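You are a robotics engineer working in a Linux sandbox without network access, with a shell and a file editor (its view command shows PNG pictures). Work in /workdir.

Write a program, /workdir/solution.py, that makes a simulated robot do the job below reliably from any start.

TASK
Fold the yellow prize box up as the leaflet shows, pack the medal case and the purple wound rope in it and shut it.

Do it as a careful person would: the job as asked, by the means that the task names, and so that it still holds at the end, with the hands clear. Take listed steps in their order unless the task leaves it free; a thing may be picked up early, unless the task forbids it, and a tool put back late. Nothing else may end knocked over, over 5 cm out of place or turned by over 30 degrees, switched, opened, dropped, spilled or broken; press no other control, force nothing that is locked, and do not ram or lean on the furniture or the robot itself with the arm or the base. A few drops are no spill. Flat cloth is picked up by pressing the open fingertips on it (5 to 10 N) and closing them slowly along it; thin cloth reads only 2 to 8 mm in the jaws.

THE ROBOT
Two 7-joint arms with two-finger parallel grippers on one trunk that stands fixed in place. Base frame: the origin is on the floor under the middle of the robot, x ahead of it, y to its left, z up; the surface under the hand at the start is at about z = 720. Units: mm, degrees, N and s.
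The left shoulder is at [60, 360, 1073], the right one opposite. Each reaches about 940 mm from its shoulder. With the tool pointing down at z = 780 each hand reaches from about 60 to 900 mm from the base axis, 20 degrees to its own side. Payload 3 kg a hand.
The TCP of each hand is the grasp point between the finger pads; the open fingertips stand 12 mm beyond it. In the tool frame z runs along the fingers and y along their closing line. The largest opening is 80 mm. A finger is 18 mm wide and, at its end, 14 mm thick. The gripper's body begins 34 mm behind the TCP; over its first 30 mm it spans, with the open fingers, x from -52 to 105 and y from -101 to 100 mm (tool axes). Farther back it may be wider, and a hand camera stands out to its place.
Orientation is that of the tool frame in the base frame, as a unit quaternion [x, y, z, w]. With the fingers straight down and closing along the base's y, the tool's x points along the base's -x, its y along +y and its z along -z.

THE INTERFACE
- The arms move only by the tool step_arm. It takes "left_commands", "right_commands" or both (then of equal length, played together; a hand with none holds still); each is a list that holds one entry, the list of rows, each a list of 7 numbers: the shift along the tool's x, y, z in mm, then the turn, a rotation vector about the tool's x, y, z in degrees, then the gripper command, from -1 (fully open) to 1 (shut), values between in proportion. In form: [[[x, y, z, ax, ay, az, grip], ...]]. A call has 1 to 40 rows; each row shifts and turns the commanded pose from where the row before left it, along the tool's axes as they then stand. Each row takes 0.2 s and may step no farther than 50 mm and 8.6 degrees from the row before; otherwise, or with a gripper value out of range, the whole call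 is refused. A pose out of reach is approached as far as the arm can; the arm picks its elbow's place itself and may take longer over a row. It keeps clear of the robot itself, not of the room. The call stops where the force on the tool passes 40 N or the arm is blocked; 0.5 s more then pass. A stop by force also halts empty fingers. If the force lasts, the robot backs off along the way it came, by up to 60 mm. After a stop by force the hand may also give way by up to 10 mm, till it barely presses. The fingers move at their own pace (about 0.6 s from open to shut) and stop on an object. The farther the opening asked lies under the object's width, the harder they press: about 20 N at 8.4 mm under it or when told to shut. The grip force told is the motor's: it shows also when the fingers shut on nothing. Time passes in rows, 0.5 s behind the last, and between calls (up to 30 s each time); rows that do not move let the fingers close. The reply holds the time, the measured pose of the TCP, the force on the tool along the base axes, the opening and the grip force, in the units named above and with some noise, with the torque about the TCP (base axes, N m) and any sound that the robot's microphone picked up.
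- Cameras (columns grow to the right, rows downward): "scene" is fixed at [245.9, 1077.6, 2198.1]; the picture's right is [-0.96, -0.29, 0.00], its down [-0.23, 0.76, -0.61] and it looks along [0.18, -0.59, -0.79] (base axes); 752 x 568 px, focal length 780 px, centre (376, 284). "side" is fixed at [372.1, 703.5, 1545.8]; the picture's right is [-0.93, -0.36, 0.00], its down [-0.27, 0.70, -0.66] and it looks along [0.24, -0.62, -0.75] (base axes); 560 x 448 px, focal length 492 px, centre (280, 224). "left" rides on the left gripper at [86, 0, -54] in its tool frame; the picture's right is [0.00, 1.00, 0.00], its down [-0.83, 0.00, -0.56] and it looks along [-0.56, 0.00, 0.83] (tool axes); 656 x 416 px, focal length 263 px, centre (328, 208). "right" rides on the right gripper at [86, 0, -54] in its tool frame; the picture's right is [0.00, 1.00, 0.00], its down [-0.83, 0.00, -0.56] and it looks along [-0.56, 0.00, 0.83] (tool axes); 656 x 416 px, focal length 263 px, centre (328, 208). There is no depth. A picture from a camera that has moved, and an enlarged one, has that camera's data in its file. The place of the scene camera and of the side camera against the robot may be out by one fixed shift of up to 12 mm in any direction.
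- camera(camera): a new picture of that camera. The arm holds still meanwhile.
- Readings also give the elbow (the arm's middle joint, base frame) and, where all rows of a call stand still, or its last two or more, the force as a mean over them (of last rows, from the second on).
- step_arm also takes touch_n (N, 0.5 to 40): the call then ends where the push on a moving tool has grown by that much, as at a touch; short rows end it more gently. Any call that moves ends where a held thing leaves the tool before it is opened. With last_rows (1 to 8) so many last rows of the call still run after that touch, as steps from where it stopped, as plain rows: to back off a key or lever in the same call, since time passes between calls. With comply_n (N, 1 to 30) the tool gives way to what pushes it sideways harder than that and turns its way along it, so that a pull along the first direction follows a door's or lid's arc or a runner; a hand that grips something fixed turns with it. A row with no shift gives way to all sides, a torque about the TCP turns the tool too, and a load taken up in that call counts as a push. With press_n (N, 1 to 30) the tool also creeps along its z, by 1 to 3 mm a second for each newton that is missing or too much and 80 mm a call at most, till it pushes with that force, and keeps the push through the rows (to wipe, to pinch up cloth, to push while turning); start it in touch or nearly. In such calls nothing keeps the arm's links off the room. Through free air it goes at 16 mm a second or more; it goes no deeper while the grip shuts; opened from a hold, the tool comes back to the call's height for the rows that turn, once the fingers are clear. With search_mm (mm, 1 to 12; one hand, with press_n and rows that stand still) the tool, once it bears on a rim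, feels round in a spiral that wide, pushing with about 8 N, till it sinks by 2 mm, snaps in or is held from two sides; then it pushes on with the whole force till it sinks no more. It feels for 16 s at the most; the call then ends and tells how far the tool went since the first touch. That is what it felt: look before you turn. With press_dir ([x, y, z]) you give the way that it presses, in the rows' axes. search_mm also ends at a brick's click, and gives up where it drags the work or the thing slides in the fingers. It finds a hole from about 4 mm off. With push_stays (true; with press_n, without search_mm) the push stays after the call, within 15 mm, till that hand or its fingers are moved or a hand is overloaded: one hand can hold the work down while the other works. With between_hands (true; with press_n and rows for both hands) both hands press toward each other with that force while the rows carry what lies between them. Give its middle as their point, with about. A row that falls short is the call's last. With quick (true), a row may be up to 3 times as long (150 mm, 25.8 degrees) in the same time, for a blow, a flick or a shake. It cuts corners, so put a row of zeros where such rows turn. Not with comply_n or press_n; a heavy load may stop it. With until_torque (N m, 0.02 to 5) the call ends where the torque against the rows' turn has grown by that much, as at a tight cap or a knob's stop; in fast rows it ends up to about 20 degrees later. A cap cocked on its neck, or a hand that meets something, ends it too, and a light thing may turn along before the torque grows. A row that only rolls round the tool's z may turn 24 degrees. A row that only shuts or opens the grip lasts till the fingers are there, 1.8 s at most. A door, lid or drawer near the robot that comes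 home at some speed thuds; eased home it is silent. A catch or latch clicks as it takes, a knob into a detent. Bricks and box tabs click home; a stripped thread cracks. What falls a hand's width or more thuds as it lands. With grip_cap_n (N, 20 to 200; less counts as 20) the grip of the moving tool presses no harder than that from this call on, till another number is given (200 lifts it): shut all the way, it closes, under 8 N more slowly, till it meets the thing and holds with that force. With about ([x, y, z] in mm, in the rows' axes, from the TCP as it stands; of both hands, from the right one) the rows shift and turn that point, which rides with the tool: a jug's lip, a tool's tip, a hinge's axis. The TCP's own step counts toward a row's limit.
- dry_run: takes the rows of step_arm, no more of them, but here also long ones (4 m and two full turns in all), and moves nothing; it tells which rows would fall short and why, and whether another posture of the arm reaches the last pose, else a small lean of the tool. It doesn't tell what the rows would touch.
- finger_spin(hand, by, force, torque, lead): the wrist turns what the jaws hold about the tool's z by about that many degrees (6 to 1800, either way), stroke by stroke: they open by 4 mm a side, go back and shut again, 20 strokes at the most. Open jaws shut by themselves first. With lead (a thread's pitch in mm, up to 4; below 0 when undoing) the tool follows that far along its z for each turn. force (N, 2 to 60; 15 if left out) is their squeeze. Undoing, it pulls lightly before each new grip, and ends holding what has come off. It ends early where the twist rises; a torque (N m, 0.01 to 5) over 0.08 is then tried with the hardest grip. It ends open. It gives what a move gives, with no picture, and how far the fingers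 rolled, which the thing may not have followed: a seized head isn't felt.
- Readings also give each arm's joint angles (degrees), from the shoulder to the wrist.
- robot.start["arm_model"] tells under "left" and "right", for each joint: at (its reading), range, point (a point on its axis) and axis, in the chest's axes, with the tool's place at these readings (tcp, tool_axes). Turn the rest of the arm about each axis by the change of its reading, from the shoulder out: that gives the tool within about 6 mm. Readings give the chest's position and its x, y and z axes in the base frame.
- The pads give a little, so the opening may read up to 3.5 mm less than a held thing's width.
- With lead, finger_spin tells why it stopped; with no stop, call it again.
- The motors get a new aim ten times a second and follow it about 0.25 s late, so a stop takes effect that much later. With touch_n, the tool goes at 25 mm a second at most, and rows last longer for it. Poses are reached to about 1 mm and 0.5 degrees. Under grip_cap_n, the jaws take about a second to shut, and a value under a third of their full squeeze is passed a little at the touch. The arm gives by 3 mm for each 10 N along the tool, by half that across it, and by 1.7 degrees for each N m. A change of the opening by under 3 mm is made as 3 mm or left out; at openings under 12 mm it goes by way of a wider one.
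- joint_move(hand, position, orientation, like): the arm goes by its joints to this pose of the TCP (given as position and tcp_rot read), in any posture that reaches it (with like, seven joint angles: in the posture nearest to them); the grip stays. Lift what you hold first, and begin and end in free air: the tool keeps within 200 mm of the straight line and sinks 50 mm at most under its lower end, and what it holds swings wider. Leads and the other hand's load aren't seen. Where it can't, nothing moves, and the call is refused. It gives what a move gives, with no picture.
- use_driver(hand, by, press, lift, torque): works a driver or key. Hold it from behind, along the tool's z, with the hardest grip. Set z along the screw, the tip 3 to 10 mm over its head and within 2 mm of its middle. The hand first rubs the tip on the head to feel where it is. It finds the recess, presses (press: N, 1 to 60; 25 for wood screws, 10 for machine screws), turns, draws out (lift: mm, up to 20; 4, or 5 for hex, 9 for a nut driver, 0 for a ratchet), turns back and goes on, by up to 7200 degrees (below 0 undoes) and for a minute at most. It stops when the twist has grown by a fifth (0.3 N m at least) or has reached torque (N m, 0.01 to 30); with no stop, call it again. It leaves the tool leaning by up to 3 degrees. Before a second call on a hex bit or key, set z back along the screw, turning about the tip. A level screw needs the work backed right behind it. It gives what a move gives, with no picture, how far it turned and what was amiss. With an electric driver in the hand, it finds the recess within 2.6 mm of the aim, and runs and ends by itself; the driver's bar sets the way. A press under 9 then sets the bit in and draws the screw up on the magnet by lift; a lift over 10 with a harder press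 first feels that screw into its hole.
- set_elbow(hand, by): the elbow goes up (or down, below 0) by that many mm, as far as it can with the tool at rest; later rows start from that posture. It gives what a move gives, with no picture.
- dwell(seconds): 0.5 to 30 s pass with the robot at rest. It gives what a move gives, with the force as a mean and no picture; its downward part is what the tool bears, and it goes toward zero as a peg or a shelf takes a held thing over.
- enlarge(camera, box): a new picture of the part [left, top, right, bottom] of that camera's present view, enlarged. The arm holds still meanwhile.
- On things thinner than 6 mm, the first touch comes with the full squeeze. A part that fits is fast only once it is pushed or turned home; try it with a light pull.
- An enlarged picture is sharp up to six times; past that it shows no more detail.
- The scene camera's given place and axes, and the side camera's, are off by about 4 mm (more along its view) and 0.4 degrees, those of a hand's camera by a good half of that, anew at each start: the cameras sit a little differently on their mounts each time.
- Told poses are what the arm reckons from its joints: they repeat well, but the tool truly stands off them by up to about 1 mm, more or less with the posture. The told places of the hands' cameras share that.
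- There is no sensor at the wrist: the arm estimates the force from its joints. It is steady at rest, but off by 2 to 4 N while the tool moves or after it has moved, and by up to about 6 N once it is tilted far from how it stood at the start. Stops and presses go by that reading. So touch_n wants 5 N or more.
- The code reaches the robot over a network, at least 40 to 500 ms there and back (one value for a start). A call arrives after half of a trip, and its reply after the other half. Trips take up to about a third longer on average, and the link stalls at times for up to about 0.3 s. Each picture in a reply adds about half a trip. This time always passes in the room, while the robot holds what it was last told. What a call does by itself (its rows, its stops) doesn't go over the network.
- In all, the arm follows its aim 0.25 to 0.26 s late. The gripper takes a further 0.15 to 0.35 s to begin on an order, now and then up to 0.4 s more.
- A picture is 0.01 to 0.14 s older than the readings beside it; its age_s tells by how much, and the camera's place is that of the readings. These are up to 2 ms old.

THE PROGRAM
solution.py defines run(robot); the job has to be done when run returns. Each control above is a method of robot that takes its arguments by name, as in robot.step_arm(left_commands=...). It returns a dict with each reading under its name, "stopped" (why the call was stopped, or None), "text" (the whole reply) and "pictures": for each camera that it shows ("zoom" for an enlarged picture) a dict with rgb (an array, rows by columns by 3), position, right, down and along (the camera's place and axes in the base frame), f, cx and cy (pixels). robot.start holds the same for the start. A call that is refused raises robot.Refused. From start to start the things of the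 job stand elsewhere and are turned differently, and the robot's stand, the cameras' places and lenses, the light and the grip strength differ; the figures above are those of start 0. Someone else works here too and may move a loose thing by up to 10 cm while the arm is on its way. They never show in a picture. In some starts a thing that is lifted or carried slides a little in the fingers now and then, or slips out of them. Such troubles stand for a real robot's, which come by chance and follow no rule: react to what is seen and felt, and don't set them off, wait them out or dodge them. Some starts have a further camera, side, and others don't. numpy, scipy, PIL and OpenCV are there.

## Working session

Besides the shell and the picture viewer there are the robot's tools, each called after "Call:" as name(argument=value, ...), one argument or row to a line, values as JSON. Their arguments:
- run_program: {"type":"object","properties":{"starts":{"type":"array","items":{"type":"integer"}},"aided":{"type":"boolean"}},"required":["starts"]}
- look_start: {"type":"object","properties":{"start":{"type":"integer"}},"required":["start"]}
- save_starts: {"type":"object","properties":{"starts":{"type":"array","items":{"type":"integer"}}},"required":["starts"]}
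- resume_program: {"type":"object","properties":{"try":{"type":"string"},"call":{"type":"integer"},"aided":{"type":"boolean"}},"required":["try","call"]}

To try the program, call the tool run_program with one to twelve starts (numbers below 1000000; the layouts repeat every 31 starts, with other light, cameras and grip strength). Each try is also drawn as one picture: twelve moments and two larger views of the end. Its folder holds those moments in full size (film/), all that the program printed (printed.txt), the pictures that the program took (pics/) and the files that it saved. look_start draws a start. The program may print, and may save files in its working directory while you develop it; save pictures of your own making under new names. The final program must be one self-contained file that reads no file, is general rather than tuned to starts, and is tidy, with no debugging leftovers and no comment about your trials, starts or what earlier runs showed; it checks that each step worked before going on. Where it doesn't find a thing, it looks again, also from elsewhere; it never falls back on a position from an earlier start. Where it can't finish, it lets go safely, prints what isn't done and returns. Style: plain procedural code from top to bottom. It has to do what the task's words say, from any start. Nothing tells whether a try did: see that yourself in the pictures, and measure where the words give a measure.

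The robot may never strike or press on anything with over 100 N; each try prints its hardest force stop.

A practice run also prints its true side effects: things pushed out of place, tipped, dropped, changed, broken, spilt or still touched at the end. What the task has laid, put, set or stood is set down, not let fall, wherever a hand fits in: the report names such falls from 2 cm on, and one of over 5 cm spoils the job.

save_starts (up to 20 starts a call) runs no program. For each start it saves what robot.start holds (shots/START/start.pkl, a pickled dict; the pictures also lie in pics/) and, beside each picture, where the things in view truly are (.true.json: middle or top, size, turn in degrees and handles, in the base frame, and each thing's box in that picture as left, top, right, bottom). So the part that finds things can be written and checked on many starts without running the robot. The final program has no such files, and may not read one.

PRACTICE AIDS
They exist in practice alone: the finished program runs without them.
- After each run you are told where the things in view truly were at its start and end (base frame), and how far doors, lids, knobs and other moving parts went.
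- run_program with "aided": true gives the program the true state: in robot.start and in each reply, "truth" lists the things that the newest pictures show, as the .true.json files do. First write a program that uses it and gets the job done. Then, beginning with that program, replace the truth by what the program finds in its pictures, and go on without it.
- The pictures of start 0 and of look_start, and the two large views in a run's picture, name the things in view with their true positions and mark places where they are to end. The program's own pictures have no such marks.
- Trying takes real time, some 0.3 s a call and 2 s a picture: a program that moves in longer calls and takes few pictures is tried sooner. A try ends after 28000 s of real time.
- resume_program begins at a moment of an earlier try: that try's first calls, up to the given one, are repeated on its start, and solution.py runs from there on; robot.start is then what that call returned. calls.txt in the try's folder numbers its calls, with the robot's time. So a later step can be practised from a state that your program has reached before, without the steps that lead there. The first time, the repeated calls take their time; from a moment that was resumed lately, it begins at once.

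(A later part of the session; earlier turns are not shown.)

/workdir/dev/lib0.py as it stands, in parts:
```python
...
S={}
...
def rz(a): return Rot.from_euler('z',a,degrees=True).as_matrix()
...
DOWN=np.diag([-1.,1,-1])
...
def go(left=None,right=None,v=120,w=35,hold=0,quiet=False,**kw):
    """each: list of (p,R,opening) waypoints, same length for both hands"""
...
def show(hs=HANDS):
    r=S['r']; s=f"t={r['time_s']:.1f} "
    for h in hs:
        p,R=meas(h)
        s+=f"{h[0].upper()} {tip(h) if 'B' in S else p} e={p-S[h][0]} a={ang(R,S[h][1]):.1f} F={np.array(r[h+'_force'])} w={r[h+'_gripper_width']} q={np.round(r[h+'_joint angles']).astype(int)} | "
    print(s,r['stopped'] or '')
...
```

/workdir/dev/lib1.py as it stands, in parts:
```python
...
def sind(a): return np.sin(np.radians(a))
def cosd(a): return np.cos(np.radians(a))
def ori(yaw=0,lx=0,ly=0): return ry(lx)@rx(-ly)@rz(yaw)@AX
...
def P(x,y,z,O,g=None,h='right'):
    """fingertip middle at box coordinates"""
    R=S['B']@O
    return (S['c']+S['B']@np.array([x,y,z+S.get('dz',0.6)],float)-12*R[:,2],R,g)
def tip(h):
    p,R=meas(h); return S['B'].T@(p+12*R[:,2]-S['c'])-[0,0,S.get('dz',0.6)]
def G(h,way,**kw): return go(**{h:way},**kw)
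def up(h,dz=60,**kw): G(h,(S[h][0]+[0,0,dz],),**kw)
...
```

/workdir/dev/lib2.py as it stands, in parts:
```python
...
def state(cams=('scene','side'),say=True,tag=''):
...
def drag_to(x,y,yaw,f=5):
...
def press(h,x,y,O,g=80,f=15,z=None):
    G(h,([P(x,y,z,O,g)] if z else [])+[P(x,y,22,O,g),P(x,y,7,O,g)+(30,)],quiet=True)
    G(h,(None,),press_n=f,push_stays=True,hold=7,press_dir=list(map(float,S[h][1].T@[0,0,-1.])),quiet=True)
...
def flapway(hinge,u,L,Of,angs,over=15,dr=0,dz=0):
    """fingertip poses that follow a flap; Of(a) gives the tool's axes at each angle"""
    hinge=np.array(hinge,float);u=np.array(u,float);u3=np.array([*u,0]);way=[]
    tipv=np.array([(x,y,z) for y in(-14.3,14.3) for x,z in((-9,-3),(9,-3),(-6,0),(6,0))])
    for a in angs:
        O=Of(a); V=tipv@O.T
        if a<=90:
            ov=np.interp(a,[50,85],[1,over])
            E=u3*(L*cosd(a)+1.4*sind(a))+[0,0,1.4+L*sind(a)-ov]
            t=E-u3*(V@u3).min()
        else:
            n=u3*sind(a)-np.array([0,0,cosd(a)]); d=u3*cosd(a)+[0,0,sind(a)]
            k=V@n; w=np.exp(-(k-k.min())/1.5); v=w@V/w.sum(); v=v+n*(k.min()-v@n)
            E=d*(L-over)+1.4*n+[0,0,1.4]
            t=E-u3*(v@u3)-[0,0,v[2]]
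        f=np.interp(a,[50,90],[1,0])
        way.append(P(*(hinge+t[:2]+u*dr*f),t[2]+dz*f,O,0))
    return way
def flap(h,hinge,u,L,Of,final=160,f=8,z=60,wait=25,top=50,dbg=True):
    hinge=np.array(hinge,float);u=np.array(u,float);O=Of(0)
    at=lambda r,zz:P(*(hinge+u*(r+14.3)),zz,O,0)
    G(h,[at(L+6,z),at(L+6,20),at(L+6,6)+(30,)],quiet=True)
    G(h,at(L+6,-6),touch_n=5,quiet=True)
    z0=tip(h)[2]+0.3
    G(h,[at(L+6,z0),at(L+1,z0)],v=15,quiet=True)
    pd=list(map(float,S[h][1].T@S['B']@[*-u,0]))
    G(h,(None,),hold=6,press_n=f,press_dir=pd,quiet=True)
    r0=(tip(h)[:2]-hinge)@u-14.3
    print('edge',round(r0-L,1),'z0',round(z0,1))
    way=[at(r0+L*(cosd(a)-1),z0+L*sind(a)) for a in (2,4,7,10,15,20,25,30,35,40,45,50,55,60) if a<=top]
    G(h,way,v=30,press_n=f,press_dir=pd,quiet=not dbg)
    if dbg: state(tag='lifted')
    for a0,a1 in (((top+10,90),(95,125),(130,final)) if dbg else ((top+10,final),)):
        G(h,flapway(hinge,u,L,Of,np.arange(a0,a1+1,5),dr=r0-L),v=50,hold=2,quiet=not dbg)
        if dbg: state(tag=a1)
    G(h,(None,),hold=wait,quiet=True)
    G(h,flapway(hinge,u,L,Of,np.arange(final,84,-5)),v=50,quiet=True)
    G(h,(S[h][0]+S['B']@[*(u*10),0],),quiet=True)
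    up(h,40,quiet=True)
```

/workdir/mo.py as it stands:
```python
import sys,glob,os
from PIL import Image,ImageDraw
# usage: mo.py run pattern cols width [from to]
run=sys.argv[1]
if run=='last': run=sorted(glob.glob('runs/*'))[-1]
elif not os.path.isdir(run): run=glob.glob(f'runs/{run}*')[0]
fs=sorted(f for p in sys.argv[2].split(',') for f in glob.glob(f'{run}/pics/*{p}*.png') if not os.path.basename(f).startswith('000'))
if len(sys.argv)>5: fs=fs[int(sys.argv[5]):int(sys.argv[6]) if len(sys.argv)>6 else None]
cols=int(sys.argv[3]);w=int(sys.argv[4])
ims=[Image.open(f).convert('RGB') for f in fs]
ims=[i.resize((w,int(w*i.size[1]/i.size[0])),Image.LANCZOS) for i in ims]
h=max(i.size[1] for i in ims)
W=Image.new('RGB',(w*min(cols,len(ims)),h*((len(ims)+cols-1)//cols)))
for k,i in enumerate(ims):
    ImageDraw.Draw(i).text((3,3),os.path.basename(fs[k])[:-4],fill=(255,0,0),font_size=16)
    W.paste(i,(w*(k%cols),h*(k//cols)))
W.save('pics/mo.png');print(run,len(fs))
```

Call:
resume_program(
  try="runs/014_start18",
  call=8,
  aided=true,
)

```text
start 18: the program ran to its end; ended at 37 s after 15 calls; force stops 0; side effects: prize box is still touched; prize box front is still touched; picture: runs/018_start18/film.png
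truly, at the start (base frame, mm): yellow prize box middle [506.0, 49.0, 721.0], turned -82.0 degrees; medal case middle [592.0, -296.0, 728.0], turned 169.0 degrees; yellow prize box inside top [510.0, 50.0, 723.0], turned -82.0 degrees; purple wound rope middle [644.0, 465.0, 736.0], turned -83.0 degrees; yellow prize box right inner wall middle [534.0, -159.0, 721.0], turned to 0.0 degrees (shut 90.0, open 0.0); yellow prize box right wall top middle [529.0, -123.0, 721.0], turned to 0.0 degrees (shut 90.0, open 0.0); yellow prize box right outer wall middle [524.0, -86.0, 721.0], turned to -0.0 degrees (shut 90.0, open 0.0); yellow prize box right front ear middle [436.0, -86.0, 721.0], turned to -0.0 degrees (shut 90.0, open 0.0); yellow prize box right back ear middle [609.0, -63.0, 721.0], turned to 0.0 degrees (shut 90.0, open 0.0); yellow prize box left inner wall middle [479.0, 258.0, 721.0], turned to 0.0 degrees (shut 90.0, open 0.0); yellow prize box left wall top middle [484.0, 222.0, 721.0], turned to 0.0 degrees (shut 90.0, open 0.0); yellow prize box right lid wing middle [696.0, -43.0, 721.0], turned to 0.0 degrees (shut 90.0, open 0.0); yellow prize box left back ear middle [577.0, 184.0, 721.0], turned to 0.0 degrees (shut 90.0, open 0.0); yellow prize box left outer wall middle [488.0, 185.0, 721.0], turned to -0.0 degrees (shut 90.0, open 0.0); yellow prize box front wall middle [418.0, 38.0, 721.0], turned to 0.0 degrees (shut 90.0, open 0.0); yellow prize box left lid wing middle [666.0, 188.0, 721.0], turned to 0.0 degrees (shut 90.0, open 0.0)
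truly, at the end (base frame, mm): yellow prize box middle [470.0, 18.0, 722.0], turned -89.0 degrees; medal case middle [592.0, -296.0, 728.0], turned 169.0 degrees; yellow prize box inside top [474.0, 18.0, 723.0], turned -89.0 degrees; purple wound rope middle [644.0, 465.0, 736.0], turned -83.0 degrees; yellow prize box back wall middle [559.0, 20.0, 721.0], turned to 0.5 degrees (shut 90.0, open 0.0); yellow prize box front wall middle [413.0, 17.0, 756.0], turned to 87.4 degrees (shut 90.0, open 0.0); yellow prize box right front ear middle [416.0, -108.0, 754.0], turned to 0.0 degrees (shut 90.0, open 0.0); yellow prize box left back ear middle [554.0, 145.0, 722.0], turned to 0.1 degrees (shut 90.0, open 0.0); yellow prize box lid middle [646.0, 23.0, 722.0], turned to 0.1 degrees (shut 90.0, open 0.0); yellow prize box left outer wall middle [466.0, 155.0, 722.0], turned to 0.7 degrees (shut 90.0, open 0.0); yellow prize box right back ear middle [560.0, -104.0, 722.0], turned to 0.1 degrees (shut 90.0, open 0.0); yellow prize box right outer wall middle [473.0, -119.0, 722.0], turned to 0.7 degrees (shut 90.0, open 0.0); yellow prize box left front ear middle [410.0, 142.0, 754.0], turned to 0.0 degrees (shut 90.0, open 0.0); yellow prize box left lid wing middle [643.0, 139.0, 722.0], turned to 0.0 degrees (shut 90.0, open 0.0); yellow prize box right wall top middle [474.0, -155.0, 723.0], turned to 0.4 degrees (shut 90.0, open 0.0); yellow prize box left wall top middle [465.0, 192.0, 723.0], turned to 0.4 degrees (shut 90.0, open 0.0)
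truly, parts that move: yellow prize box right inner wall turns from 90 (shut) to 0 (open) degrees: 0 at the start, 0 to 0 on the way, -0 at the end; yellow prize box right wall top turns from 90 (shut) to 0 (open) degrees: 0 at the start, 0 to 0.4 on the way, 0.4 at the end; yellow prize box right outer wall turns from 90 (shut) to 0 (open) degrees: -0 at the start, -0 to 1.7 on the way, 0.7 at the end; yellow prize box right front ear turns from 90 (shut) to 0 (open) degrees: -0 at the start, -0 to -0 on the way, 0 at the end; yellow prize box right back ear turns from 90 (shut) to 0 (open) degrees: 0 at the start, 0 to 0.1 on the way, 0.1 at the end; yellow prize box left inner wall turns from 90 (shut) to 0 (open) degrees: 0 at the start, 0 to 0 on the way, -0 at the end; yellow prize box left wall top turns from 90 (shut) to 0 (open) degrees: 0 at the start, 0 to 0.4 on the way, 0.4 at the end; yellow prize box right lid wing turns from 90 (shut) to 0 (open) degrees: 0 at the start, 0 to 0.1 on the way, 0.1 at the end
 [] t=12 box [462.1  18.8] -89.9 tilt 0 
t=23.0 L [-9.9 47.3  6.3] e=[0. 0. 0.] a=0.0 F=[-4.1  3.8 19.3] w=79.8 q=[   9   48   25  104   -8   53 -144] | R [  34.4 -144.8   80.6] e=[0.2 0.6 0.6] a=0.1 F=[1.3 0.2 0.4] w=0.0 q=[ 33  14  18 150 -14  18 -26] |  
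edge -4.1 z0 -5.2
t=32.4 R [  35.4 -121.1   45.3] e=[-12.4  -0.4  -0.7] a=0.4 F=[-11.4  -1.7   1.5] w=0.0 q=[ 32  22  14 146 -20  14 -25] |  
 [lifted] t=32 box [469.   18.7] -89.5 tilt 13 back=13 front=9 outerL=2 outerR=2
t=36.6 R [ 33.6 -72.1  54.7] e=[-1.5  1.4  1.5] a=7.9 F=[-3.3  2.2  1. ] w=0.0 q=[ 41  22   4 140  -5  18  19] |  
t=36.6 R [ 33.6 -72.1  54.7] e=[-1.5  1.4  1.5] a=7.9 F=[-3.3  2.2  1. ] w=0.0 q=[ 41  22   4 140  -5  18  19] |  
time_s: 36.6
left_position: [521.0, 29.5, 737.8]
left_tcp_rot: [0.979, 0.01, -0.204, 0.003]
left_force: [9.6, 2.7, 18.7]
left_still pressing with: 18
left_wrist_torque: [-0.15, 0.06, 0.52]
left_gripper_width: 79.8
left_grasp_force: 0.4
left_joint angles: [8.8, 48.3, 25.0, 103.4, -8.3, 52.4, -143.1]
left_elbow: [337.2, 282.0, 1226.9]
right_position: [397.1, -15.5, 787.3]
right_tcp_rot: [-0.266, 0.964, 0.001, 0.003]
right_force: [-3.3, 2.2, 1.0]
right_wrist_torque: [-0.24, 0.04, 0.02]
right_gripper_width: 0.0
right_grasp_force: 34.2
right_joint angles: [40.6, 22.4, 4.1, 139.8, -5.4, 17.6, 18.8]
right_elbow: [205.0, -227.2, 1333.9]
right hand out of reach, approached as far as the arm can: row 15 (row 15: the arm would meet the other arm; short by 3.0 mm and 6.0 degrees)
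right joints allow a turn about the tool's z of: [150.0, -30.0]
chest position: [-0.3, -0.0, 1073.0]
chest axes: [[1.0, 0.0, 0.0002], [0.0, 1.0, -0.0001], [-0.0002, 0.0001, 1.0]]
 [FAILED] t=37 box [469.7  18.2] -88.6 tilt 0 front=87 outerL=1 outerR=1
```

```bash
cd /workdir && python3 mo.py last side,scene 3 640 3 20; ls runs/018_start18/pics runs/018_start18/film; python3 - <<'EOF'
import pickle
d=pickle.load(open('shots/18/start.pkl','rb'))
print(d['arm_model']['left'])
print(d['text'][:3000])
EOF
```

```text
runs/018_start18 4
runs/018_start18/film:
00_12s.png
01_12s.png
02_12s.png
03_19s.png
04_25s.png
05_25s.png
06_32s.png
07_32s.png
08_33s.png
09_37s.png
10_37s.png
11_37s.png

runs/018_start18/pics:
011_side.json
011_side.png
012_scene.json
012_scene.png
013_side.json
013_side.png
025_scene.json
025_scene.png
026_side.json
026_side.png
028_scene.json
028_scene.png
029_side.json
029_side.png
{'at': [0.51, -7.37, 0.35, 133.85, 0.1, 53.47, 1.03], 'range': [[-164.0, 164.0], [-99.0, 99.0], [-164.0, 164.0], [6.0, 174.0], [-164.0, 164.0], [-33.0, 179.0], [-209.0, 119.0]], 'point': [[60.0, 360.0, 0.0], [60.0, 360.0, 0.0], [19.5, 360.4, 313.4], [101.3, 359.1, 324.0], [459.1, 353.9, 162.0], [459.1, 353.9, 162.0], [547.1, 352.6, 55.1]], 'axis': [[0.0, 0.0, -1.0], [0.0089, 1.0, 0.0], [0.1282, -0.0011, -0.9917], [0.015, 0.9999, 0.0008], [-0.804, 0.0116, 0.5945], [0.0139, 0.9999, -0.0007], [-0.0009, 0.0007, 1.0]], 'slides': [False, False, False, False, False, False, False], 'tcp': [547.2, 352.5, -44.9], 'tool_axes': [[-1.0, -0.0041, -0.0009], [-0.0041, 1.0, -0.0007], [0.0009, -0.0007, -1.0]]}
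time_s: 0.0
left_position: [547.0, 352.7, 1028.1]
left_tcp_rot: [-0.003, 1.0, 0.0, 0.001]
left_force: [0.0, 0.0, 0.0]
left_wrist_torque: [0.0, 0.0, 0.0]
left_gripper_width: 80.1
left_grasp_force: 0.1
left_joint angles: [0.5, -7.4, 0.4, 133.8, 0.1, 53.5, 1.0]
left_elbow: [101.1, 359.0, 1397.0]
right_position: [521.8, -193.7, 979.4]
right_tcp_rot: [-0.001, 1.0, 0.0, 0.001]
right_force: [0.0, 0.0, 0.0]
right_wrist_torque: [0.0, 0.0, 0.0]
right_gripper_width: 80.1
right_grasp_force: 0.0
right_joint angles: [15.4, -2.6, 4.3, 136.3, 0.3, 46.2, 19.5]
right_elbow: [124.0, -335.8, 1392.0]
chest position: [-0.1, -0.1, 1073.0]
chest axes: [[1.0, 0.0004, 0.0], [-0.0004, 1.0, 0.0], [0.0, 0.0, 1.0]]
```

View /workdir/pics/mo.png

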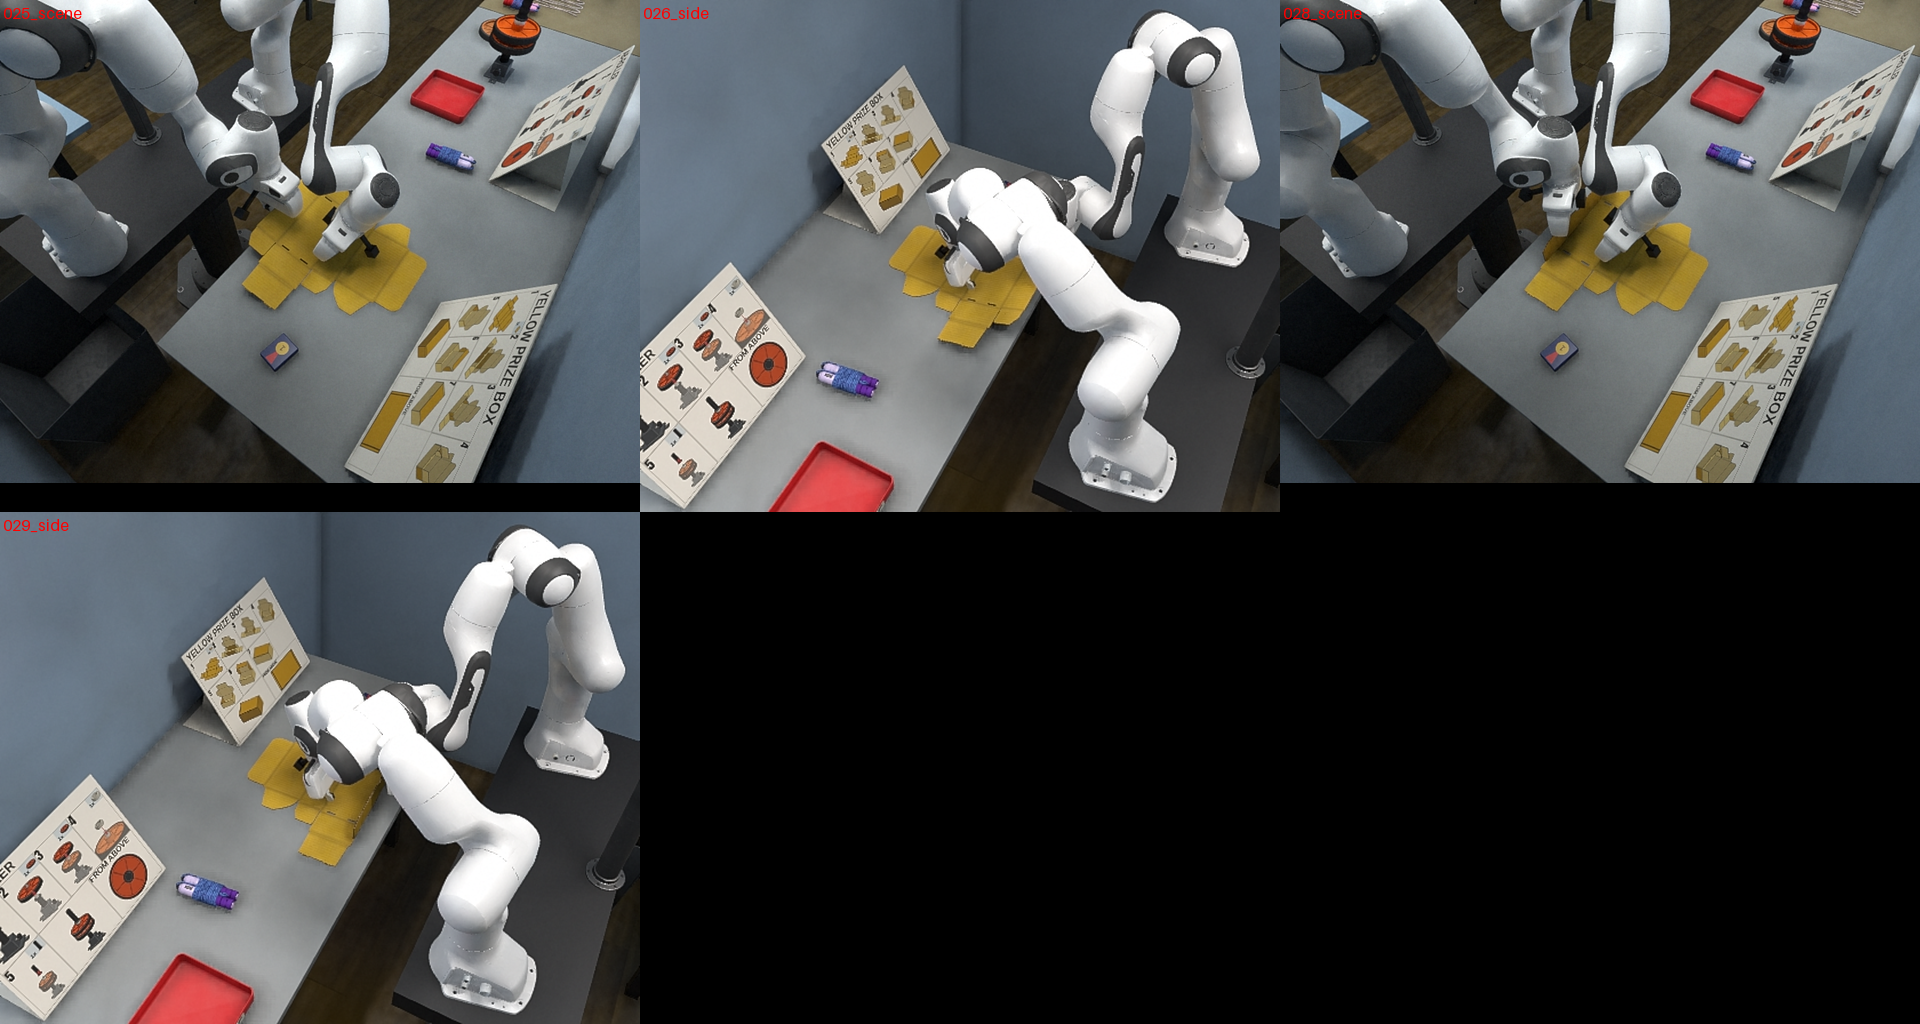

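```bash
cd /workdir && cat > dev/e12.py <<'EOF'
def trial(h,hinge,u,L,O,a,z0,f,name,top=20):
    hinge=np.array(hinge,float);u=np.array(u,float)
    at=lambda r,zz:P(*(hinge+u*(r+a)),zz,O,0)
    G(h,[at(L+6,20),at(L+6,z0)+(30,),at(L+2,z0)+(15,)],quiet=True)
    pd=list(map(float,S[h][1].T@S['B']@[*-u,0]))
    G(h,(None,),hold=7,press_n=f,press_dir=pd,quiet=True)
    t=tip(h); r0=(t[:2]-hinge)@u-a; F=np.array(S['r'][h+'_force'])
    G(h,[at(r0+L*(cosd(b)-1),t[2]+L*sind(b)) for b in (2,4,7,10,15,20,25,30) if b<=top],v=30,press_n=f,press_dir=pd,quiet=True)
    t2=tip(h)
    state(('scene',),say=False)
    print(f'a={a} z0={z0} f={f}: z {t[2]:.1f} edge {r0-L:.1f} F {F} -> r {(t2[:2]-hinge)@u-a-L:.1f} z {t2[2]:.1f} angle',S['A'].get(name),'box',S['c'][:2],round(S['yaw'],1))
    G(h,at(L+8,t2[2]),quiet=True)
    G(h,at(L+8,20),quiet=True)
def job(robot):
    state()
    OL=ori(-90,-20)
    go(left=[P(-60,85,60,OL,40)],right=[P(175,85,60,ori(0),0)],quiet=True)
    press('left',-40,88,OL,40,15)
    for z0 in (-1,0,1,2): trial('right',(100,85),(1,0),50,ori(0),14.3,z0,8,'bearR')
    trial('right',(100,85),(1,0),50,ori(0),14.3,0,5,'bearR')
    G('right',P(175,85,30,ori(90),0),quiet=True)
    for z0 in (-1,0,1): trial('right',(100,85),(1,0),50,ori(90),9,z0,8,'bearR')
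    state(tag='done')
EOF
./m dev/e12.py
```

```text
(no output)
```

Call:
resume_program(
  try="runs/014_start18",
  call=8,
  aided=true,
)

```text
start 18: the program ran to its end; ended at 23 s after 8 calls; force stops 1, the hardest at 40 N; side effects: prize box back is still touched; picture: runs/019_start18/film.png
truly, at the start (base frame, mm): yellow prize box middle [506.0, 49.0, 721.0], turned -82.0 degrees; medal case middle [592.0, -296.0, 728.0], turned 169.0 degrees; yellow prize box inside top [510.0, 50.0, 723.0], turned -82.0 degrees; purple wound rope middle [644.0, 465.0, 736.0], turned -83.0 degrees; yellow prize box right inner wall middle [534.0, -159.0, 721.0], turned to 0.0 degrees (shut 90.0, open 0.0); yellow prize box right wall top middle [529.0, -123.0, 721.0], turned to 0.0 degrees (shut 90.0, open 0.0); yellow prize box right outer wall middle [524.0, -86.0, 721.0], turned to -0.0 degrees (shut 90.0, open 0.0); yellow prize box right front ear middle [436.0, -86.0, 721.0], turned to -0.0 degrees (shut 90.0, open 0.0); yellow prize box right back ear middle [609.0, -63.0, 721.0], turned to 0.0 degrees (shut 90.0, open 0.0); yellow prize box left inner wall middle [479.0, 258.0, 721.0], turned to 0.0 degrees (shut 90.0, open 0.0); yellow prize box left wall top middle [484.0, 222.0, 721.0], turned to 0.0 degrees (shut 90.0, open 0.0); yellow prize box right lid wing middle [696.0, -43.0, 721.0], turned to 0.0 degrees (shut 90.0, open 0.0); yellow prize box left back ear middle [577.0, 184.0, 721.0], turned to 0.0 degrees (shut 90.0, open 0.0); yellow prize box left outer wall middle [488.0, 185.0, 721.0], turned to -0.0 degrees (shut 90.0, open 0.0); yellow prize box front wall middle [418.0, 38.0, 721.0], turned to 0.0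 degrees (shut 90.0, open 0.0); yellow prize box left lid wing middle [666.0, 188.0, 721.0], turned to 0.0 degrees (shut 90.0, open 0.0)
truly, at the end (base frame, mm): yellow prize box middle [463.0, 19.0, 721.0], turned -90.0 degrees; medal case middle [592.0, -296.0, 728.0], turned 169.0 degrees; yellow prize box inside top [467.0, 19.0, 723.0], turned -90.0 degrees; purple wound rope middle [644.0, 465.0, 736.0], turned -83.0 degrees; yellow prize box back wall middle [552.0, 19.0, 721.0], turned to -0.0 degrees (shut 90.0, open 0.0); yellow prize box right back ear middle [550.0, -106.0, 721.0], turned to 0.0 degrees (shut 90.0, open 0.0); yellow prize box left back ear middle [550.0, 144.0, 722.0], turned to 0.1 degrees (shut 90.0, open 0.0); yellow prize box right wall top middle [463.0, -155.0, 722.0], turned to 0.4 degrees (shut 90.0, open 0.0); yellow prize box right outer wall middle [463.0, -118.0, 722.0], turned to 0.0 degrees (shut 90.0, open 0.0); yellow prize box right inner wall middle [463.0, -191.0, 722.0], turned to -0.0 degrees (shut 90.0, open 0.0); yellow prize box lid middle [639.0, 19.0, 722.0], turned to 0.0 degrees (shut 90.0, open 0.0); yellow prize box right lid wing middle [639.0, -98.0, 722.0], turned to 0.0 degrees (shut 90.0, open 0.0); yellow prize box left lid wing middle [639.0, 136.0, 722.0], turned to 0.1 degrees (shut 90.0, open 0.0); yellow prize box left outer wall middle [462.0, 156.0, 722.0], turned to 0.0 degrees (shut 90.0, open 0.0); yellow prize box left wall top middle [462.0, 193.0, 722.0], turned to 0.4 degrees (shut 90.0, open 0.0); yellow prize box tuck flap middle [723.0, 19.0, 722.0], turned to -0.0 degrees (shut 90.0, open 0.0)
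truly, parts that move: yellow prize box right inner wall turns from 90 (shut) to 0 (open) degrees: 0 at the start, 0 to 0 on the way, -0 at the end; yellow prize box right wall top turns from 90 (shut) to 0 (open) degrees: 0 at the start, 0 to 0.4 on the way, 0.4 at the end; yellow prize box right outer wall turns from 90 (shut) to 0 (open) degrees: -0 at the start, -0 to -0 on the way, 0 at the end; yellow prize box right front ear turns from 90 (shut) to 0 (open) degrees: -0 at the start, -0 to -0 on the way, 0 at the end; yellow prize box right back ear turns from 90 (shut) to 0 (open) degrees: 0 at the start, 0 to 0 on the way, 0 at the end; yellow prize box left inner wall turns from 90 (shut) to 0 (open) degrees: 0 at the start, 0 to 0 on the way, -0 at the end; yellow prize box left wall top turns from 90 (shut) to 0 (open) degrees: 0 at the start, 0 to 0.4 on the way, 0.4 at the end; yellow prize box right lid wing turns from 90 (shut) to 0 (open) degrees: 0 at the start, 0 to 0 on the way, 0 at the end
 [] t=12 box [462.1  18.8] -89.9 tilt 0 
STOP stopped in row 8 (right hand): the force on the tool passed its limit at 40 N (the reading
t=22.0 R [170.2  84.7  -0.1] e=[0. 0. 0.] a=0.0 F=[-2.   2.7  4.8] w=9.9 q=[ 29  36  -5 127   9  18  17] |  stopped in row 8 (right hand): the force on the tool passed its limit at 40 N (the readings are from after the stop); the commanded pose is now the measured one
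 [FAILED] t=22 box [462.6  18.9] -89.9 tilt 0
```

```bash
cd /workdir && sed -i 's/for z0 in (-1,0,1,2)/for z0 in (0.5,1.2,1.9)/; s/14.3,0,5,/14.3,0.7,5,/; s/for z0 in (-1,0,1)/for z0 in (0.5,1.2)/; s/at(L+6,z0)+(30,),/at(L+6,4)+(30,),at(L+6,z0)+(6,),/' dev/e12.py && ./m dev/e12.py
```

```text
(no output)
```

Call:
resume_program(
  try="runs/014_start18",
  call=8,
  aided=true,
)

```text
start 18: the program ran to its end; ended at 76 s after 44 calls; force stops 0; side effects: prize box is still touched; prize box back is still touched; picture: runs/020_start18/film.png
truly, at the start (base frame, mm): yellow prize box middle [506.0, 49.0, 721.0], turned -82.0 degrees; medal case middle [592.0, -296.0, 728.0], turned 169.0 degrees; yellow prize box inside top [510.0, 50.0, 723.0], turned -82.0 degrees; purple wound rope middle [644.0, 465.0, 736.0], turned -83.0 degrees; yellow prize box right inner wall middle [534.0, -159.0, 721.0], turned to 0.0 degrees (shut 90.0, open 0.0); yellow prize box right wall top middle [529.0, -123.0, 721.0], turned to 0.0 degrees (shut 90.0, open 0.0); yellow prize box right outer wall middle [524.0, -86.0, 721.0], turned to -0.0 degrees (shut 90.0, open 0.0); yellow prize box right front ear middle [436.0, -86.0, 721.0], turned to -0.0 degrees (shut 90.0, open 0.0); yellow prize box right back ear middle [609.0, -63.0, 721.0], turned to 0.0 degrees (shut 90.0, open 0.0); yellow prize box left inner wall middle [479.0, 258.0, 721.0], turned to 0.0 degrees (shut 90.0, open 0.0); yellow prize box left wall top middle [484.0, 222.0, 721.0], turned to 0.0 degrees (shut 90.0, open 0.0); yellow prize box right lid wing middle [696.0, -43.0, 721.0], turned to 0.0 degrees (shut 90.0, open 0.0); yellow prize box left back ear middle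 [577.0, 184.0, 721.0], turned to 0.0 degrees (shut 90.0, open 0.0); yellow prize box left outer wall middle [488.0, 185.0, 721.0], turned to -0.0 degrees (shut 90.0, open 0.0); yellow prize box front wall middle [418.0, 38.0, 721.0], turned to 0.0 degrees (shut 90.0, open 0.0); yellow prize box left lid wing middle [666.0, 188.0, 721.0], turned to 0.0 degrees (shut 90.0, open 0.0)
truly, at the end (base frame, mm): yellow prize box middle [463.0, 20.0, 722.0], turned -90.0 degrees; medal case middle [592.0, -296.0, 728.0], turned 169.0 degrees; yellow prize box inside top [467.0, 20.0, 723.0], turned -90.0 degrees; purple wound rope middle [644.0, 465.0, 736.0], turned -83.0 degrees; yellow prize box back wall middle [553.0, 20.0, 721.0], turned to 0.0 degrees (shut 90.0, open 0.0); yellow prize box right back ear middle [552.0, -104.0, 727.0], turned to 12.4 degrees (shut 90.0, open 0.0); yellow prize box left back ear middle [551.0, 145.0, 722.0], turned to 0.1 degrees (shut 90.0, open 0.0); yellow prize box right wall top middle [464.0, -154.0, 722.0], turned to 0.4 degrees (shut 90.0, open 0.0); yellow prize box right outer wall middle [464.0, -117.0, 722.0], turned to 0.0 degrees (shut 90.0, open 0.0); yellow prize box lid middle [640.0, 21.0, 721.0], turned to 0.0 degrees (shut 90.0, open 0.0); yellow prize box right inner wall middle [464.0, -190.0, 722.0], turned to -0.0 degrees (shut 90.0, open 0.0); yellow prize box right lid wing middle [640.0, -96.0, 722.0], turned to 0.1 degrees (shut 90.0, open 0.0); yellow prize box left lid wing middle [639.0, 138.0, 722.0], turned to 0.1 degrees (shut 90.0, open 0.0); yellow prize box left outer wall middle [463.0, 157.0, 722.0], turned to 0.0 degrees (shut 90.0, open 0.0); yellow prize box left wall top middle [463.0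, 194.0, 722.0], turned to 0.4 degrees (shut 90.0, open 0.0); yellow prize box tuck flap middle [724.0, 21.0, 722.0], turned to -0.0 degrees (shut 90.0, open 0.0)
truly, parts that move: yellow prize box right inner wall turns from 90 (shut) to 0 (open) degrees: 0 at the start, 0 to 0 on the way, -0 at the end; yellow prize box right wall top turns from 90 (shut) to 0 (open) degrees: 0 at the start, 0 to 0.4 on the way, 0.4 at the end; yellow prize box right outer wall turns from 90 (shut) to 0 (open) degrees: -0 at the start, -0 to 0.1 on the way, 0 at the end; yellow prize box right front ear turns from 90 (shut) to 0 (open) degrees: -0 at the start, -0 to -0 on the way, 0 at the end; yellow prize box right back ear turns from 90 (shut) to 0 (open) degrees: 0 at the start, -0.1 to 31.2 on the way, 12.4 at the end; yellow prize box left inner wall turns from 90 (shut) to 0 (open) degrees: 0 at the start, 0 to 0 on the way, -0 at the end; yellow prize box left wall top turns from 90 (shut) to 0 (open) degrees: 0 at the start, 0 to 0.4 on the way, 0.4 at the end; yellow prize box right lid wing turns from 90 (shut) to 0 (open) degrees: 0 at the start, 0 to 0.1 on the way, 0.1 at the end
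 [] t=12 box [462.1  18.8] -89.9 tilt 0 
a=14.3 z0=0.5 f=8: z 1.0 edge -1.2 F [-3.  -7.6  3.3] -> r -4.8 z 18.0 angle 19.6 box [462.8  20. ] -90.0
a=14.3 z0=1.2 f=8: z 0.9 edge -1.0 F [ 0.4 -7.4 -0.4] -> r -5.9 z 19.2 angle 24.3 box [462.8  20.1] -90.0
a=14.3 z0=1.9 f=8: z 0.8 edge -2.5 F [ 1.  -8.3  1.8] -> r -6.8 z 18.4 angle 27.2 box [462.9  20.1] -90.0
a=14.3 z0=0.7 f=5: z 0.1 edge -1.6 F [-0.8 -5.   2.1] -> r -6.1 z 17.1 angle 28.1 box [463.3  20. ] -89.8
a=9 z0=0.5 f=8: z 1.3 edge 0.1 F [-0.2 -7.5  2.9] -> r -5.9 z 18.4 angle 30.3 box [463.4  20.1] -89.8
a=9 z0=1.2 f=8: z 1.9 edge -0.3 F [-0.1 -8.1  1.9] -> r -5.8 z 18.5 angle 31.2 box [463.4  20. ] -89.8
 [done] t=75 box [463.5  20. ] -89.8 tilt 0 bearR=12
```

```bash
cd /workdir && python3 - <<'EOF'
s=open('dev/e12.py').read()
s=s.replace("""    G(h,at(L+8,20),quiet=True)
""","""    G(h,[at(L+8,25),at(L-20,25),at(L-20,8)+(40,)],quiet=True)
    G(h,at(L-20,-2),touch_n=6,quiet=True)
    G(h,at(L-20,20),quiet=True)
    state(('scene',),say=False); print('   flat',S['A'].get(name))
""")
s=s.replace("for z0 in (0.5,1.2,1.9)","for z0 in (1.2,1.9,2.4)").replace("for z0 in (0.5,1.2)","for z0 in (0.5,1.2,1.9)")
open('dev/e12.py','w').write(s)
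EOF
./m dev/e12.py
```

```text
(no output)
```

Call:
resume_program(
  try="runs/014_start18",
  call=8,
  aided=true,
)

```text
start 18: the program ran to its end; ended at 109 s after 71 calls; force stops 0; side effects: prize box is still touched; prize box back is still touched; picture: runs/021_start18/film.png
truly, at the start (base frame, mm): yellow prize box middle [506.0, 49.0, 721.0], turned -82.0 degrees; medal case middle [592.0, -296.0, 728.0], turned 169.0 degrees; yellow prize box inside top [510.0, 50.0, 723.0], turned -82.0 degrees; purple wound rope middle [644.0, 465.0, 736.0], turned -83.0 degrees; yellow prize box right inner wall middle [534.0, -159.0, 721.0], turned to 0.0 degrees (shut 90.0, open 0.0); yellow prize box right wall top middle [529.0, -123.0, 721.0], turned to 0.0 degrees (shut 90.0, open 0.0); yellow prize box right outer wall middle [524.0, -86.0, 721.0], turned to -0.0 degrees (shut 90.0, open 0.0); yellow prize box right front ear middle [436.0, -86.0, 721.0], turned to -0.0 degrees (shut 90.0, open 0.0); yellow prize box right back ear middle [609.0, -63.0, 721.0], turned to 0.0 degrees (shut 90.0, open 0.0); yellow prize box left inner wall middle [479.0, 258.0, 721.0], turned to 0.0 degrees (shut 90.0, open 0.0); yellow prize box left wall top middle [484.0, 222.0, 721.0], turned to 0.0 degrees (shut 90.0, open 0.0); yellow prize box right lid wing middle [696.0, -43.0, 721.0], turned to 0.0 degrees (shut 90.0, open 0.0); yellow prize box left back ear middle [577.0, 184.0, 721.0], turned to 0.0 degrees (shut 90.0, open 0.0); yellow prize box left outer wall middle [488.0, 185.0, 721.0], turned to -0.0 degrees (shut 90.0, open 0.0); yellow prize box front wall middle [418.0, 38.0, 721.0], turned to 0.0 degrees (shut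 90.0, open 0.0); yellow prize box left lid wing middle [666.0, 188.0, 721.0], turned to 0.0 degrees (shut 90.0, open 0.0)
truly, at the end (base frame, mm): yellow prize box middle [463.0, 21.0, 722.0], turned -90.0 degrees; medal case middle [592.0, -296.0, 728.0], turned 169.0 degrees; yellow prize box inside top [467.0, 21.0, 723.0], turned -90.0 degrees; purple wound rope middle [644.0, 465.0, 736.0], turned -83.0 degrees; yellow prize box right back ear middle [550.0, -104.0, 724.0], turned to 6.5 degrees (shut 90.0, open 0.0); yellow prize box back wall middle [552.0, 20.0, 721.0], turned to 0.0 degrees (shut 90.0, open 0.0); yellow prize box left back ear middle [551.0, 145.0, 722.0], turned to 0.1 degrees (shut 90.0, open 0.0); yellow prize box right outer wall middle [462.0, -116.0, 722.0], turned to 0.0 degrees (shut 90.0, open 0.0); yellow prize box right wall top middle [462.0, -153.0, 722.0], turned to 0.3 degrees (shut 90.0, open 0.0); yellow prize box right lid wing middle [639.0, -97.0, 722.0], turned to 0.1 degrees (shut 90.0, open 0.0); yellow prize box lid middle [639.0, 20.0, 721.0], turned to 0.0 degrees (shut 90.0, open 0.0); yellow prize box left lid wing middle [640.0, 137.0, 722.0], turned to 0.1 degrees (shut 90.0, open 0.0); yellow prize box right inner wall middle [462.0, -189.0, 722.0], turned to -0.0 degrees (shut 90.0, open 0.0); yellow prize box left outer wall middle [463.0, 158.0, 722.0], turned to 0.0 degrees (shut 90.0, open 0.0); yellow prize box left wall top middle [463.0, 194.0, 722.0], turned to 0.4 degrees (shut 90.0, open 0.0); yellow prize box right front ear middle [375.0, -104.0, 722.0], turned to 0.0 degrees (shut 90.0, open 0.0)
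truly, parts that move: yellow prize box right inner wall turns from 90 (shut) to 0 (open) degrees: 0 at the start, 0 to 0 on the way, -0 at the end; yellow prize box right wall top turns from 90 (shut) to 0 (open) degrees: 0 at the start, 0 to 0.4 on the way, 0.3 at the end; yellow prize box right outer wall turns from 90 (shut) to 0 (open) degrees: -0 at the start, -0 to 0.1 on the way, 0 at the end; yellow prize box right front ear turns from 90 (shut) to 0 (open) degrees: -0 at the start, -0 to -0 on the way, 0 at the end; yellow prize box right back ear turns from 90 (shut) to 0 (open) degrees: 0 at the start, 0 to 26.7 on the way, 6.5 at the end; yellow prize box left inner wall turns from 90 (shut) to 0 (open) degrees: 0 at the start, 0 to 0 on the way, -0 at the end; yellow prize box left wall top turns from 90 (shut) to 0 (open) degrees: 0 at the start, 0 to 0.4 on the way, 0.4 at the end; yellow prize box right lid wing turns from 90 (shut) to 0 (open) degrees: 0 at the start, 0 to 0.1 on the way, 0.1 at the end
 [] t=12 box [462.1  18.8] -89.9 tilt 0 
a=14.3 z0=1.2 f=8: z 1.7 edge -1.6 F [-0.5 -8.2  3.2] -> r -5.1 z 19.1 angle 20.0 box [462.8  20. ] -90.0
   flat 3.4
a=14.3 z0=1.9 f=8: z 1.5 edge -1.0 F [ 0.8 -7.5  1.8] -> r -5.6 z 19.6 angle 24.0 box [462.8  20.2] -90.1
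   flat 5.3
a=14.3 z0=2.4 f=8: z 1.5 edge -1.4 F [-0.6 -8.1  0.1] -> r -6.5 z 19.6 angle 26.2 box [462.9  20.5] -90.1
   flat 6.1
a=14.3 z0=0.7 f=5: z 0.4 edge -1.0 F [-0.6 -6.5  0.8] -> r -5.5 z 18.5 angle 26.1 box [462.7  20.7] -90.2
   flat 6.5
a=9 z0=0.5 f=8: z 0.2 edge 0.6 F [ 0.6 -7.6  1.1] -> r -4.3 z 18.5 angle 26.7 box [462.7  20.8] -90.2
   flat 6.5
a=9 z0=1.2 f=8: z 1.2 edge 0.5 F [-0.1 -6.9  1.6] -> r -3.9 z 18.6 angle 26.3 box [462.7  20.8] -90.2
   flat 6.5
a=9 z0=1.9 f=8: z 1.8 edge 0.6 F [ 0.9 -7.8  1.5] -> r -4.0 z 18.8 angle 26.1 box [462.7  20.8] -90.2
   flat 6.5
 [done] t=108 box [462.7  20.8] -90.2 tilt 0 bearR=6
```

```bash
cd /workdir && python3 - <<'EOF'
s=open('dev/lib2.py').read()
a=s.index('def flap(')
s=s[:a]+'''def flap(h,hinge,u,L,Of,final=160,f=7,z=60,wait=25,top=45,dbg=True,over=15,back=85):
    hinge=np.array(hinge,float);u=np.array(u,float);O=Of(0)
    a0=13 if abs(O[:2,1]@u)>.7 else 9.5
    at=lambda r,zz:P(*(hinge+u*(r+a0)),zz,O,0)
    G(h,[at(L+6,z),at(L+6,20),at(L+6,4)+(30,),at(L+6,1.0)+(6,),at(L+2,1.0)+(15,)],quiet=True)
    pd=list(map(float,S[h][1].T@S['B']@[*-u,0]))
    G(h,(None,),hold=7,press_n=f,press_dir=pd,quiet=True)
    r0=(tip(h)[:2]-hinge)@u-a0; z0=tip(h)[2]
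    print('edge',round(r0-L,1),'z0',round(z0,1))
    if r0-L<-5: raise Short
    way=[at(r0+L*(cosd(a)-1),z0+L*sind(a)) for a in (2,4,7,10,15,20,25,30,35,40,45,50,55,60) if a<=top]
    G(h,way,v=30,press_n=f,press_dir=pd,quiet=not dbg)
    if dbg: state(('scene',),tag='lifted')
    for a0,a1 in (((top+10,90),(95,125),(130,final)) if dbg else ((top+10,final),)):
        if a0>final: break
        G(h,flapway(hinge,u,L,Of,np.arange(a0,min(a1,final)+1,5),dr=r0-L,over=over),v=50,hold=2,quiet=not dbg)
        if dbg: state(('scene',),tag=a1)
    G(h,(None,),hold=wait,quiet=True)
    G(h,flapway(hinge,u,L,Of,np.arange(final,back-1,-5),over=over),v=50,quiet=True)
    G(h,(S[h][0]+S['B']@[*(u*10),0],),quiet=True)
    up(h,40,quiet=True)
def W(x,y,z,yaw,g=None): return (np.array([x,y,z],float),rz(yaw)@DOWN,g)
'''
open('dev/lib2.py','w').write(s)
EOF
cat > dev/e13.py <<'EOF'
def front():
    OL=ori(-180,0,25)
    go(left=[P(-140,30,130,ori(-60),80),P(-40,45,110,OL,80),P(-5,20,40,OL,80)],right=[P(140,-60,130,ori(0),0),P(45,-140,110,ori(0),0),P(45,-140,60,ori(0),0)],quiet=True)
    press('left',-5,20,OL,80,22)
    show()
    Of=lambda a: ori(0,0,-np.interp(a,[60,120],[0,25]))
    flap('right',(42,-55.5),(0,-1),66.8,Of)
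    up('left',100,quiet=True)
    state(tag='done')
def job(robot):
    drag_to(480,10,-45)
    state()
    front()
EOF
./m dev/e13.py
```

```text
(no output)
```

Call:
resume_program(
  try="runs/014_start18",
  call=8,
  aided=true,
)

```text
start 18: the program ran to its end; ended at 74 s after 36 calls; force stops 0; side effects: none; picture: runs/022_start18/film.png
truly, at the start (base frame, mm): yellow prize box middle [506.0, 49.0, 721.0], turned -82.0 degrees; medal case middle [592.0, -296.0, 728.0], turned 169.0 degrees; yellow prize box inside top [510.0, 50.0, 723.0], turned -82.0 degrees; purple wound rope middle [644.0, 465.0, 736.0], turned -83.0 degrees; yellow prize box right inner wall middle [534.0, -159.0, 721.0], turned to 0.0 degrees (shut 90.0, open 0.0); yellow prize box right wall top middle [529.0, -123.0, 721.0], turned to 0.0 degrees (shut 90.0, open 0.0); yellow prize box right outer wall middle [524.0, -86.0, 721.0], turned to -0.0 degrees (shut 90.0, open 0.0); yellow prize box right front ear middle [436.0, -86.0, 721.0], turned to -0.0 degrees (shut 90.0, open 0.0); yellow prize box right back ear middle [609.0, -63.0, 721.0], turned to 0.0 degrees (shut 90.0, open 0.0); yellow prize box left inner wall middle [479.0, 258.0, 721.0], turned to 0.0 degrees (shut 90.0, open 0.0); yellow prize box left wall top middle [484.0, 222.0, 721.0], turned to 0.0 degrees (shut 90.0, open 0.0); yellow prize box right lid wing middle [696.0, -43.0, 721.0], turned to 0.0 degrees (shut 90.0, open 0.0); yellow prize box left back ear middle [577.0, 184.0, 721.0], turned to 0.0 degrees (shut 90.0, open 0.0); yellow prize box left outer wall middle [488.0, 185.0, 721.0], turned to -0.0 degrees (shut 90.0, open 0.0); yellow prize box front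 wall middle [418.0, 38.0, 721.0], turned to 0.0 degrees (shut 90.0, open 0.0); yellow prize box left lid wing middle [666.0, 188.0, 721.0], turned to 0.0 degrees (shut 90.0, open 0.0)
truly, at the end (base frame, mm): yellow prize box middle [483.0, 11.0, 722.0], turned -45.0 degrees; medal case middle [592.0, -296.0, 728.0], turned 169.0 degrees; yellow prize box inside top [485.0, 14.0, 723.0], turned -45.0 degrees; purple wound rope middle [644.0, 465.0, 736.0], turned -83.0 degrees; yellow prize box front wall middle [420.0, -52.0, 722.0], turned to -0.0 degrees (shut 90.0, open 0.0); yellow prize box back wall middle [546.0, 74.0, 722.0], turned to 0.0 degrees (shut 90.0, open 0.0); yellow prize box right front ear middle [509.0, -139.0, 722.0], turned to 0.0 degrees (shut 90.0, open 0.0); yellow prize box right outer wall middle [580.0, -86.0, 722.0], turned to 0.0 degrees (shut 90.0, open 0.0); yellow prize box left outer wall middle [386.0, 108.0, 722.0], turned to 0.0 degrees (shut 90.0, open 0.0); yellow prize box left back ear middle [456.0, 161.0, 722.0], turned to 0.0 degrees (shut 90.0, open 0.0); yellow prize box right back ear middle [633.0, -15.0, 722.0], turned to 0.1 degrees (shut 90.0, open 0.0); yellow prize box right wall top middle [606.0, -112.0, 722.0], turned to 0.5 degrees (shut 90.0, open 0.0); yellow prize box lid middle [607.0, 136.0, 722.0], turned to -0.0 degrees (shut 90.0, open 0.0); yellow prize box left front ear middle [333.0, 37.0, 722.0], turned to 0.1 degrees (shut 90.0, open 0.0); yellow prize box left wall top middle [360.0, 134.0, 722.0], turned to 0.4 degrees (shut 90.0, open 0.0); yellow prize box right inner wall middle [631.0, -137.0, 722.0], turned to -0.0 degrees (shut 90.0, open 0.0)
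truly, parts that move: yellow prize box right inner wall turns from 90 (shut) to 0 (open) degrees: 0 at the start, 0 to 0 on the way, -0 at the end; yellow prize box right wall top turns from 90 (shut) to 0 (open) degrees: 0 at the start, 0 to 0.6 on the way, 0.5 at the end; yellow prize box right outer wall turns from 90 (shut) to 0 (open) degrees: -0 at the start, -0 to -0 on the way, 0 at the end; yellow prize box right front ear turns from 90 (shut) to 0 (open) degrees: -0 at the start, -0 to -0 on the way, 0 at the end; yellow prize box right back ear turns from 90 (shut) to 0 (open) degrees: 0 at the start, 0 to 0.1 on the way, 0.1 at the end; yellow prize box left inner wall turns from 90 (shut) to 0 (open) degrees: 0 at the start, 0 to 0 on the way, -0 at the end; yellow prize box left wall top turns from 90 (shut) to 0 (open) degrees: 0 at the start, 0 to 0.5 on the way, 0.4 at the end; yellow prize box right lid wing turns from 90 (shut) to 0 (open) degrees: 0 at the start, 0 to 0 on the way, 0 at the end
 [] t=31 box [480.5  11. ] -45.1 tilt 0 topR=1
t=42.8 L [-4.1 19.4  6.7] e=[0. 0. 0.] a=0.0 F=[-7.   3.5 22.4] w=79.8 q=[  36   38   -3  117   45   39 -141] | R [  44.5 -139.7   59. ] e=[-0.1  0.6 -1. ] a=0.2 F=[-0.1  0.4 -0.4] w=0.0 q=[ 22  17  10 150 -12  14  -2] |  
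edge -1.7 z0 0.1
t=50.8 R [ 41.  -96.1  47.7] e=[ 9.4 10.8  0.4] a=0.5 F=[ 0.  -0.2 -0.2] w=0.0 q=[ 25  23   9 142 -13  16   0] |  
 [lifted] t=51 box [482.6  10.9] -44.9 tilt 0 
t=53.7 R [ 42.4 -65.4  53.2] e=[ 0.  -0.6 -0. ] a=0.3 F=[ 0.   0.1 -0.3] w=0.0 q=[ 24  25   8 143 -13   0   0] |  
 [90] t=54 box [482.6  10.9] -44.9 tilt 0 
t=56.6 R [ 42.  -33.4  40.7] e=[-0.3 -0.3 -0.4] a=0.3 F=[ 0.8  0.3 -0.8] w=0.0 q=[ 28  33   4 141 -13 -18   0] |  
 [125] t=57 box [482.8  11. ] -44.9 tilt 0 
t=59.3 R [42.1 -5.4 21.1] e=[ 0.  -0.2 -0.6] a=0.3 F=[-0.3  0.1  1.4] w=0.0 q=[ 30  38   4 135 -12 -17   0] |  
 [160] t=59 box [482.8  11. ] -44.9 tilt 0 
 [done] t=73 box [482.8  11. ] -44.9 tilt 0
```

```bash
cd /workdir && grep -n "" runs/022_start18/calls.txt | sed -n 9,24p | tr '\n' ';'; python3 - <<'EOF'
s=open('dev/e13.py').read()
s=s.replace("    drag_to(480,10,-45)\n","").replace("P(140,-60,130,ori(0),0),P(45,-140,110,ori(0),0),P(45,-140,60,ori(0),0)","P(140,-60,130,ori(30),0),P(45,-145,110,ori(90),0),P(45,-145,60,ori(90),0)")
s=s.replace("ori(0,0,-np.interp(a,[60,120],[0,25]))","ori(np.interp(a,[60,95],[90,0]),0,-np.interp(a,[70,120],[0,25]))").replace("-5,20,","-5,28,")
open('dev/e13.py','w').write(s)
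s=open('dev/lib2.py').read()
s=s.replace("np.interp(a,[50,85],[1,over])","np.interp(a,[45,70],[1,over])")
open('dev/lib2.py','w').write(s)
EOF
./m dev/e13.py
```

```text
9:9 12.2 s camera;10:10 12.5 s camera;11:11 15.1 s step_arm;12:12 17.5 s step_arm;13:13 22.8 s step_arm;14:14 23.9 s step_arm;15:15 24.0 s camera;16:16 24.3 s camera;17:17 26.2 s step_arm;18:18 28.7 s step_arm;19:19 30.2 s step_arm;20:20 31.2 s step_arm;21:21 31.4 s camera;22:22 31.6 s camera;23:23 31.9 s camera;24:24 32.1 s camera;
```

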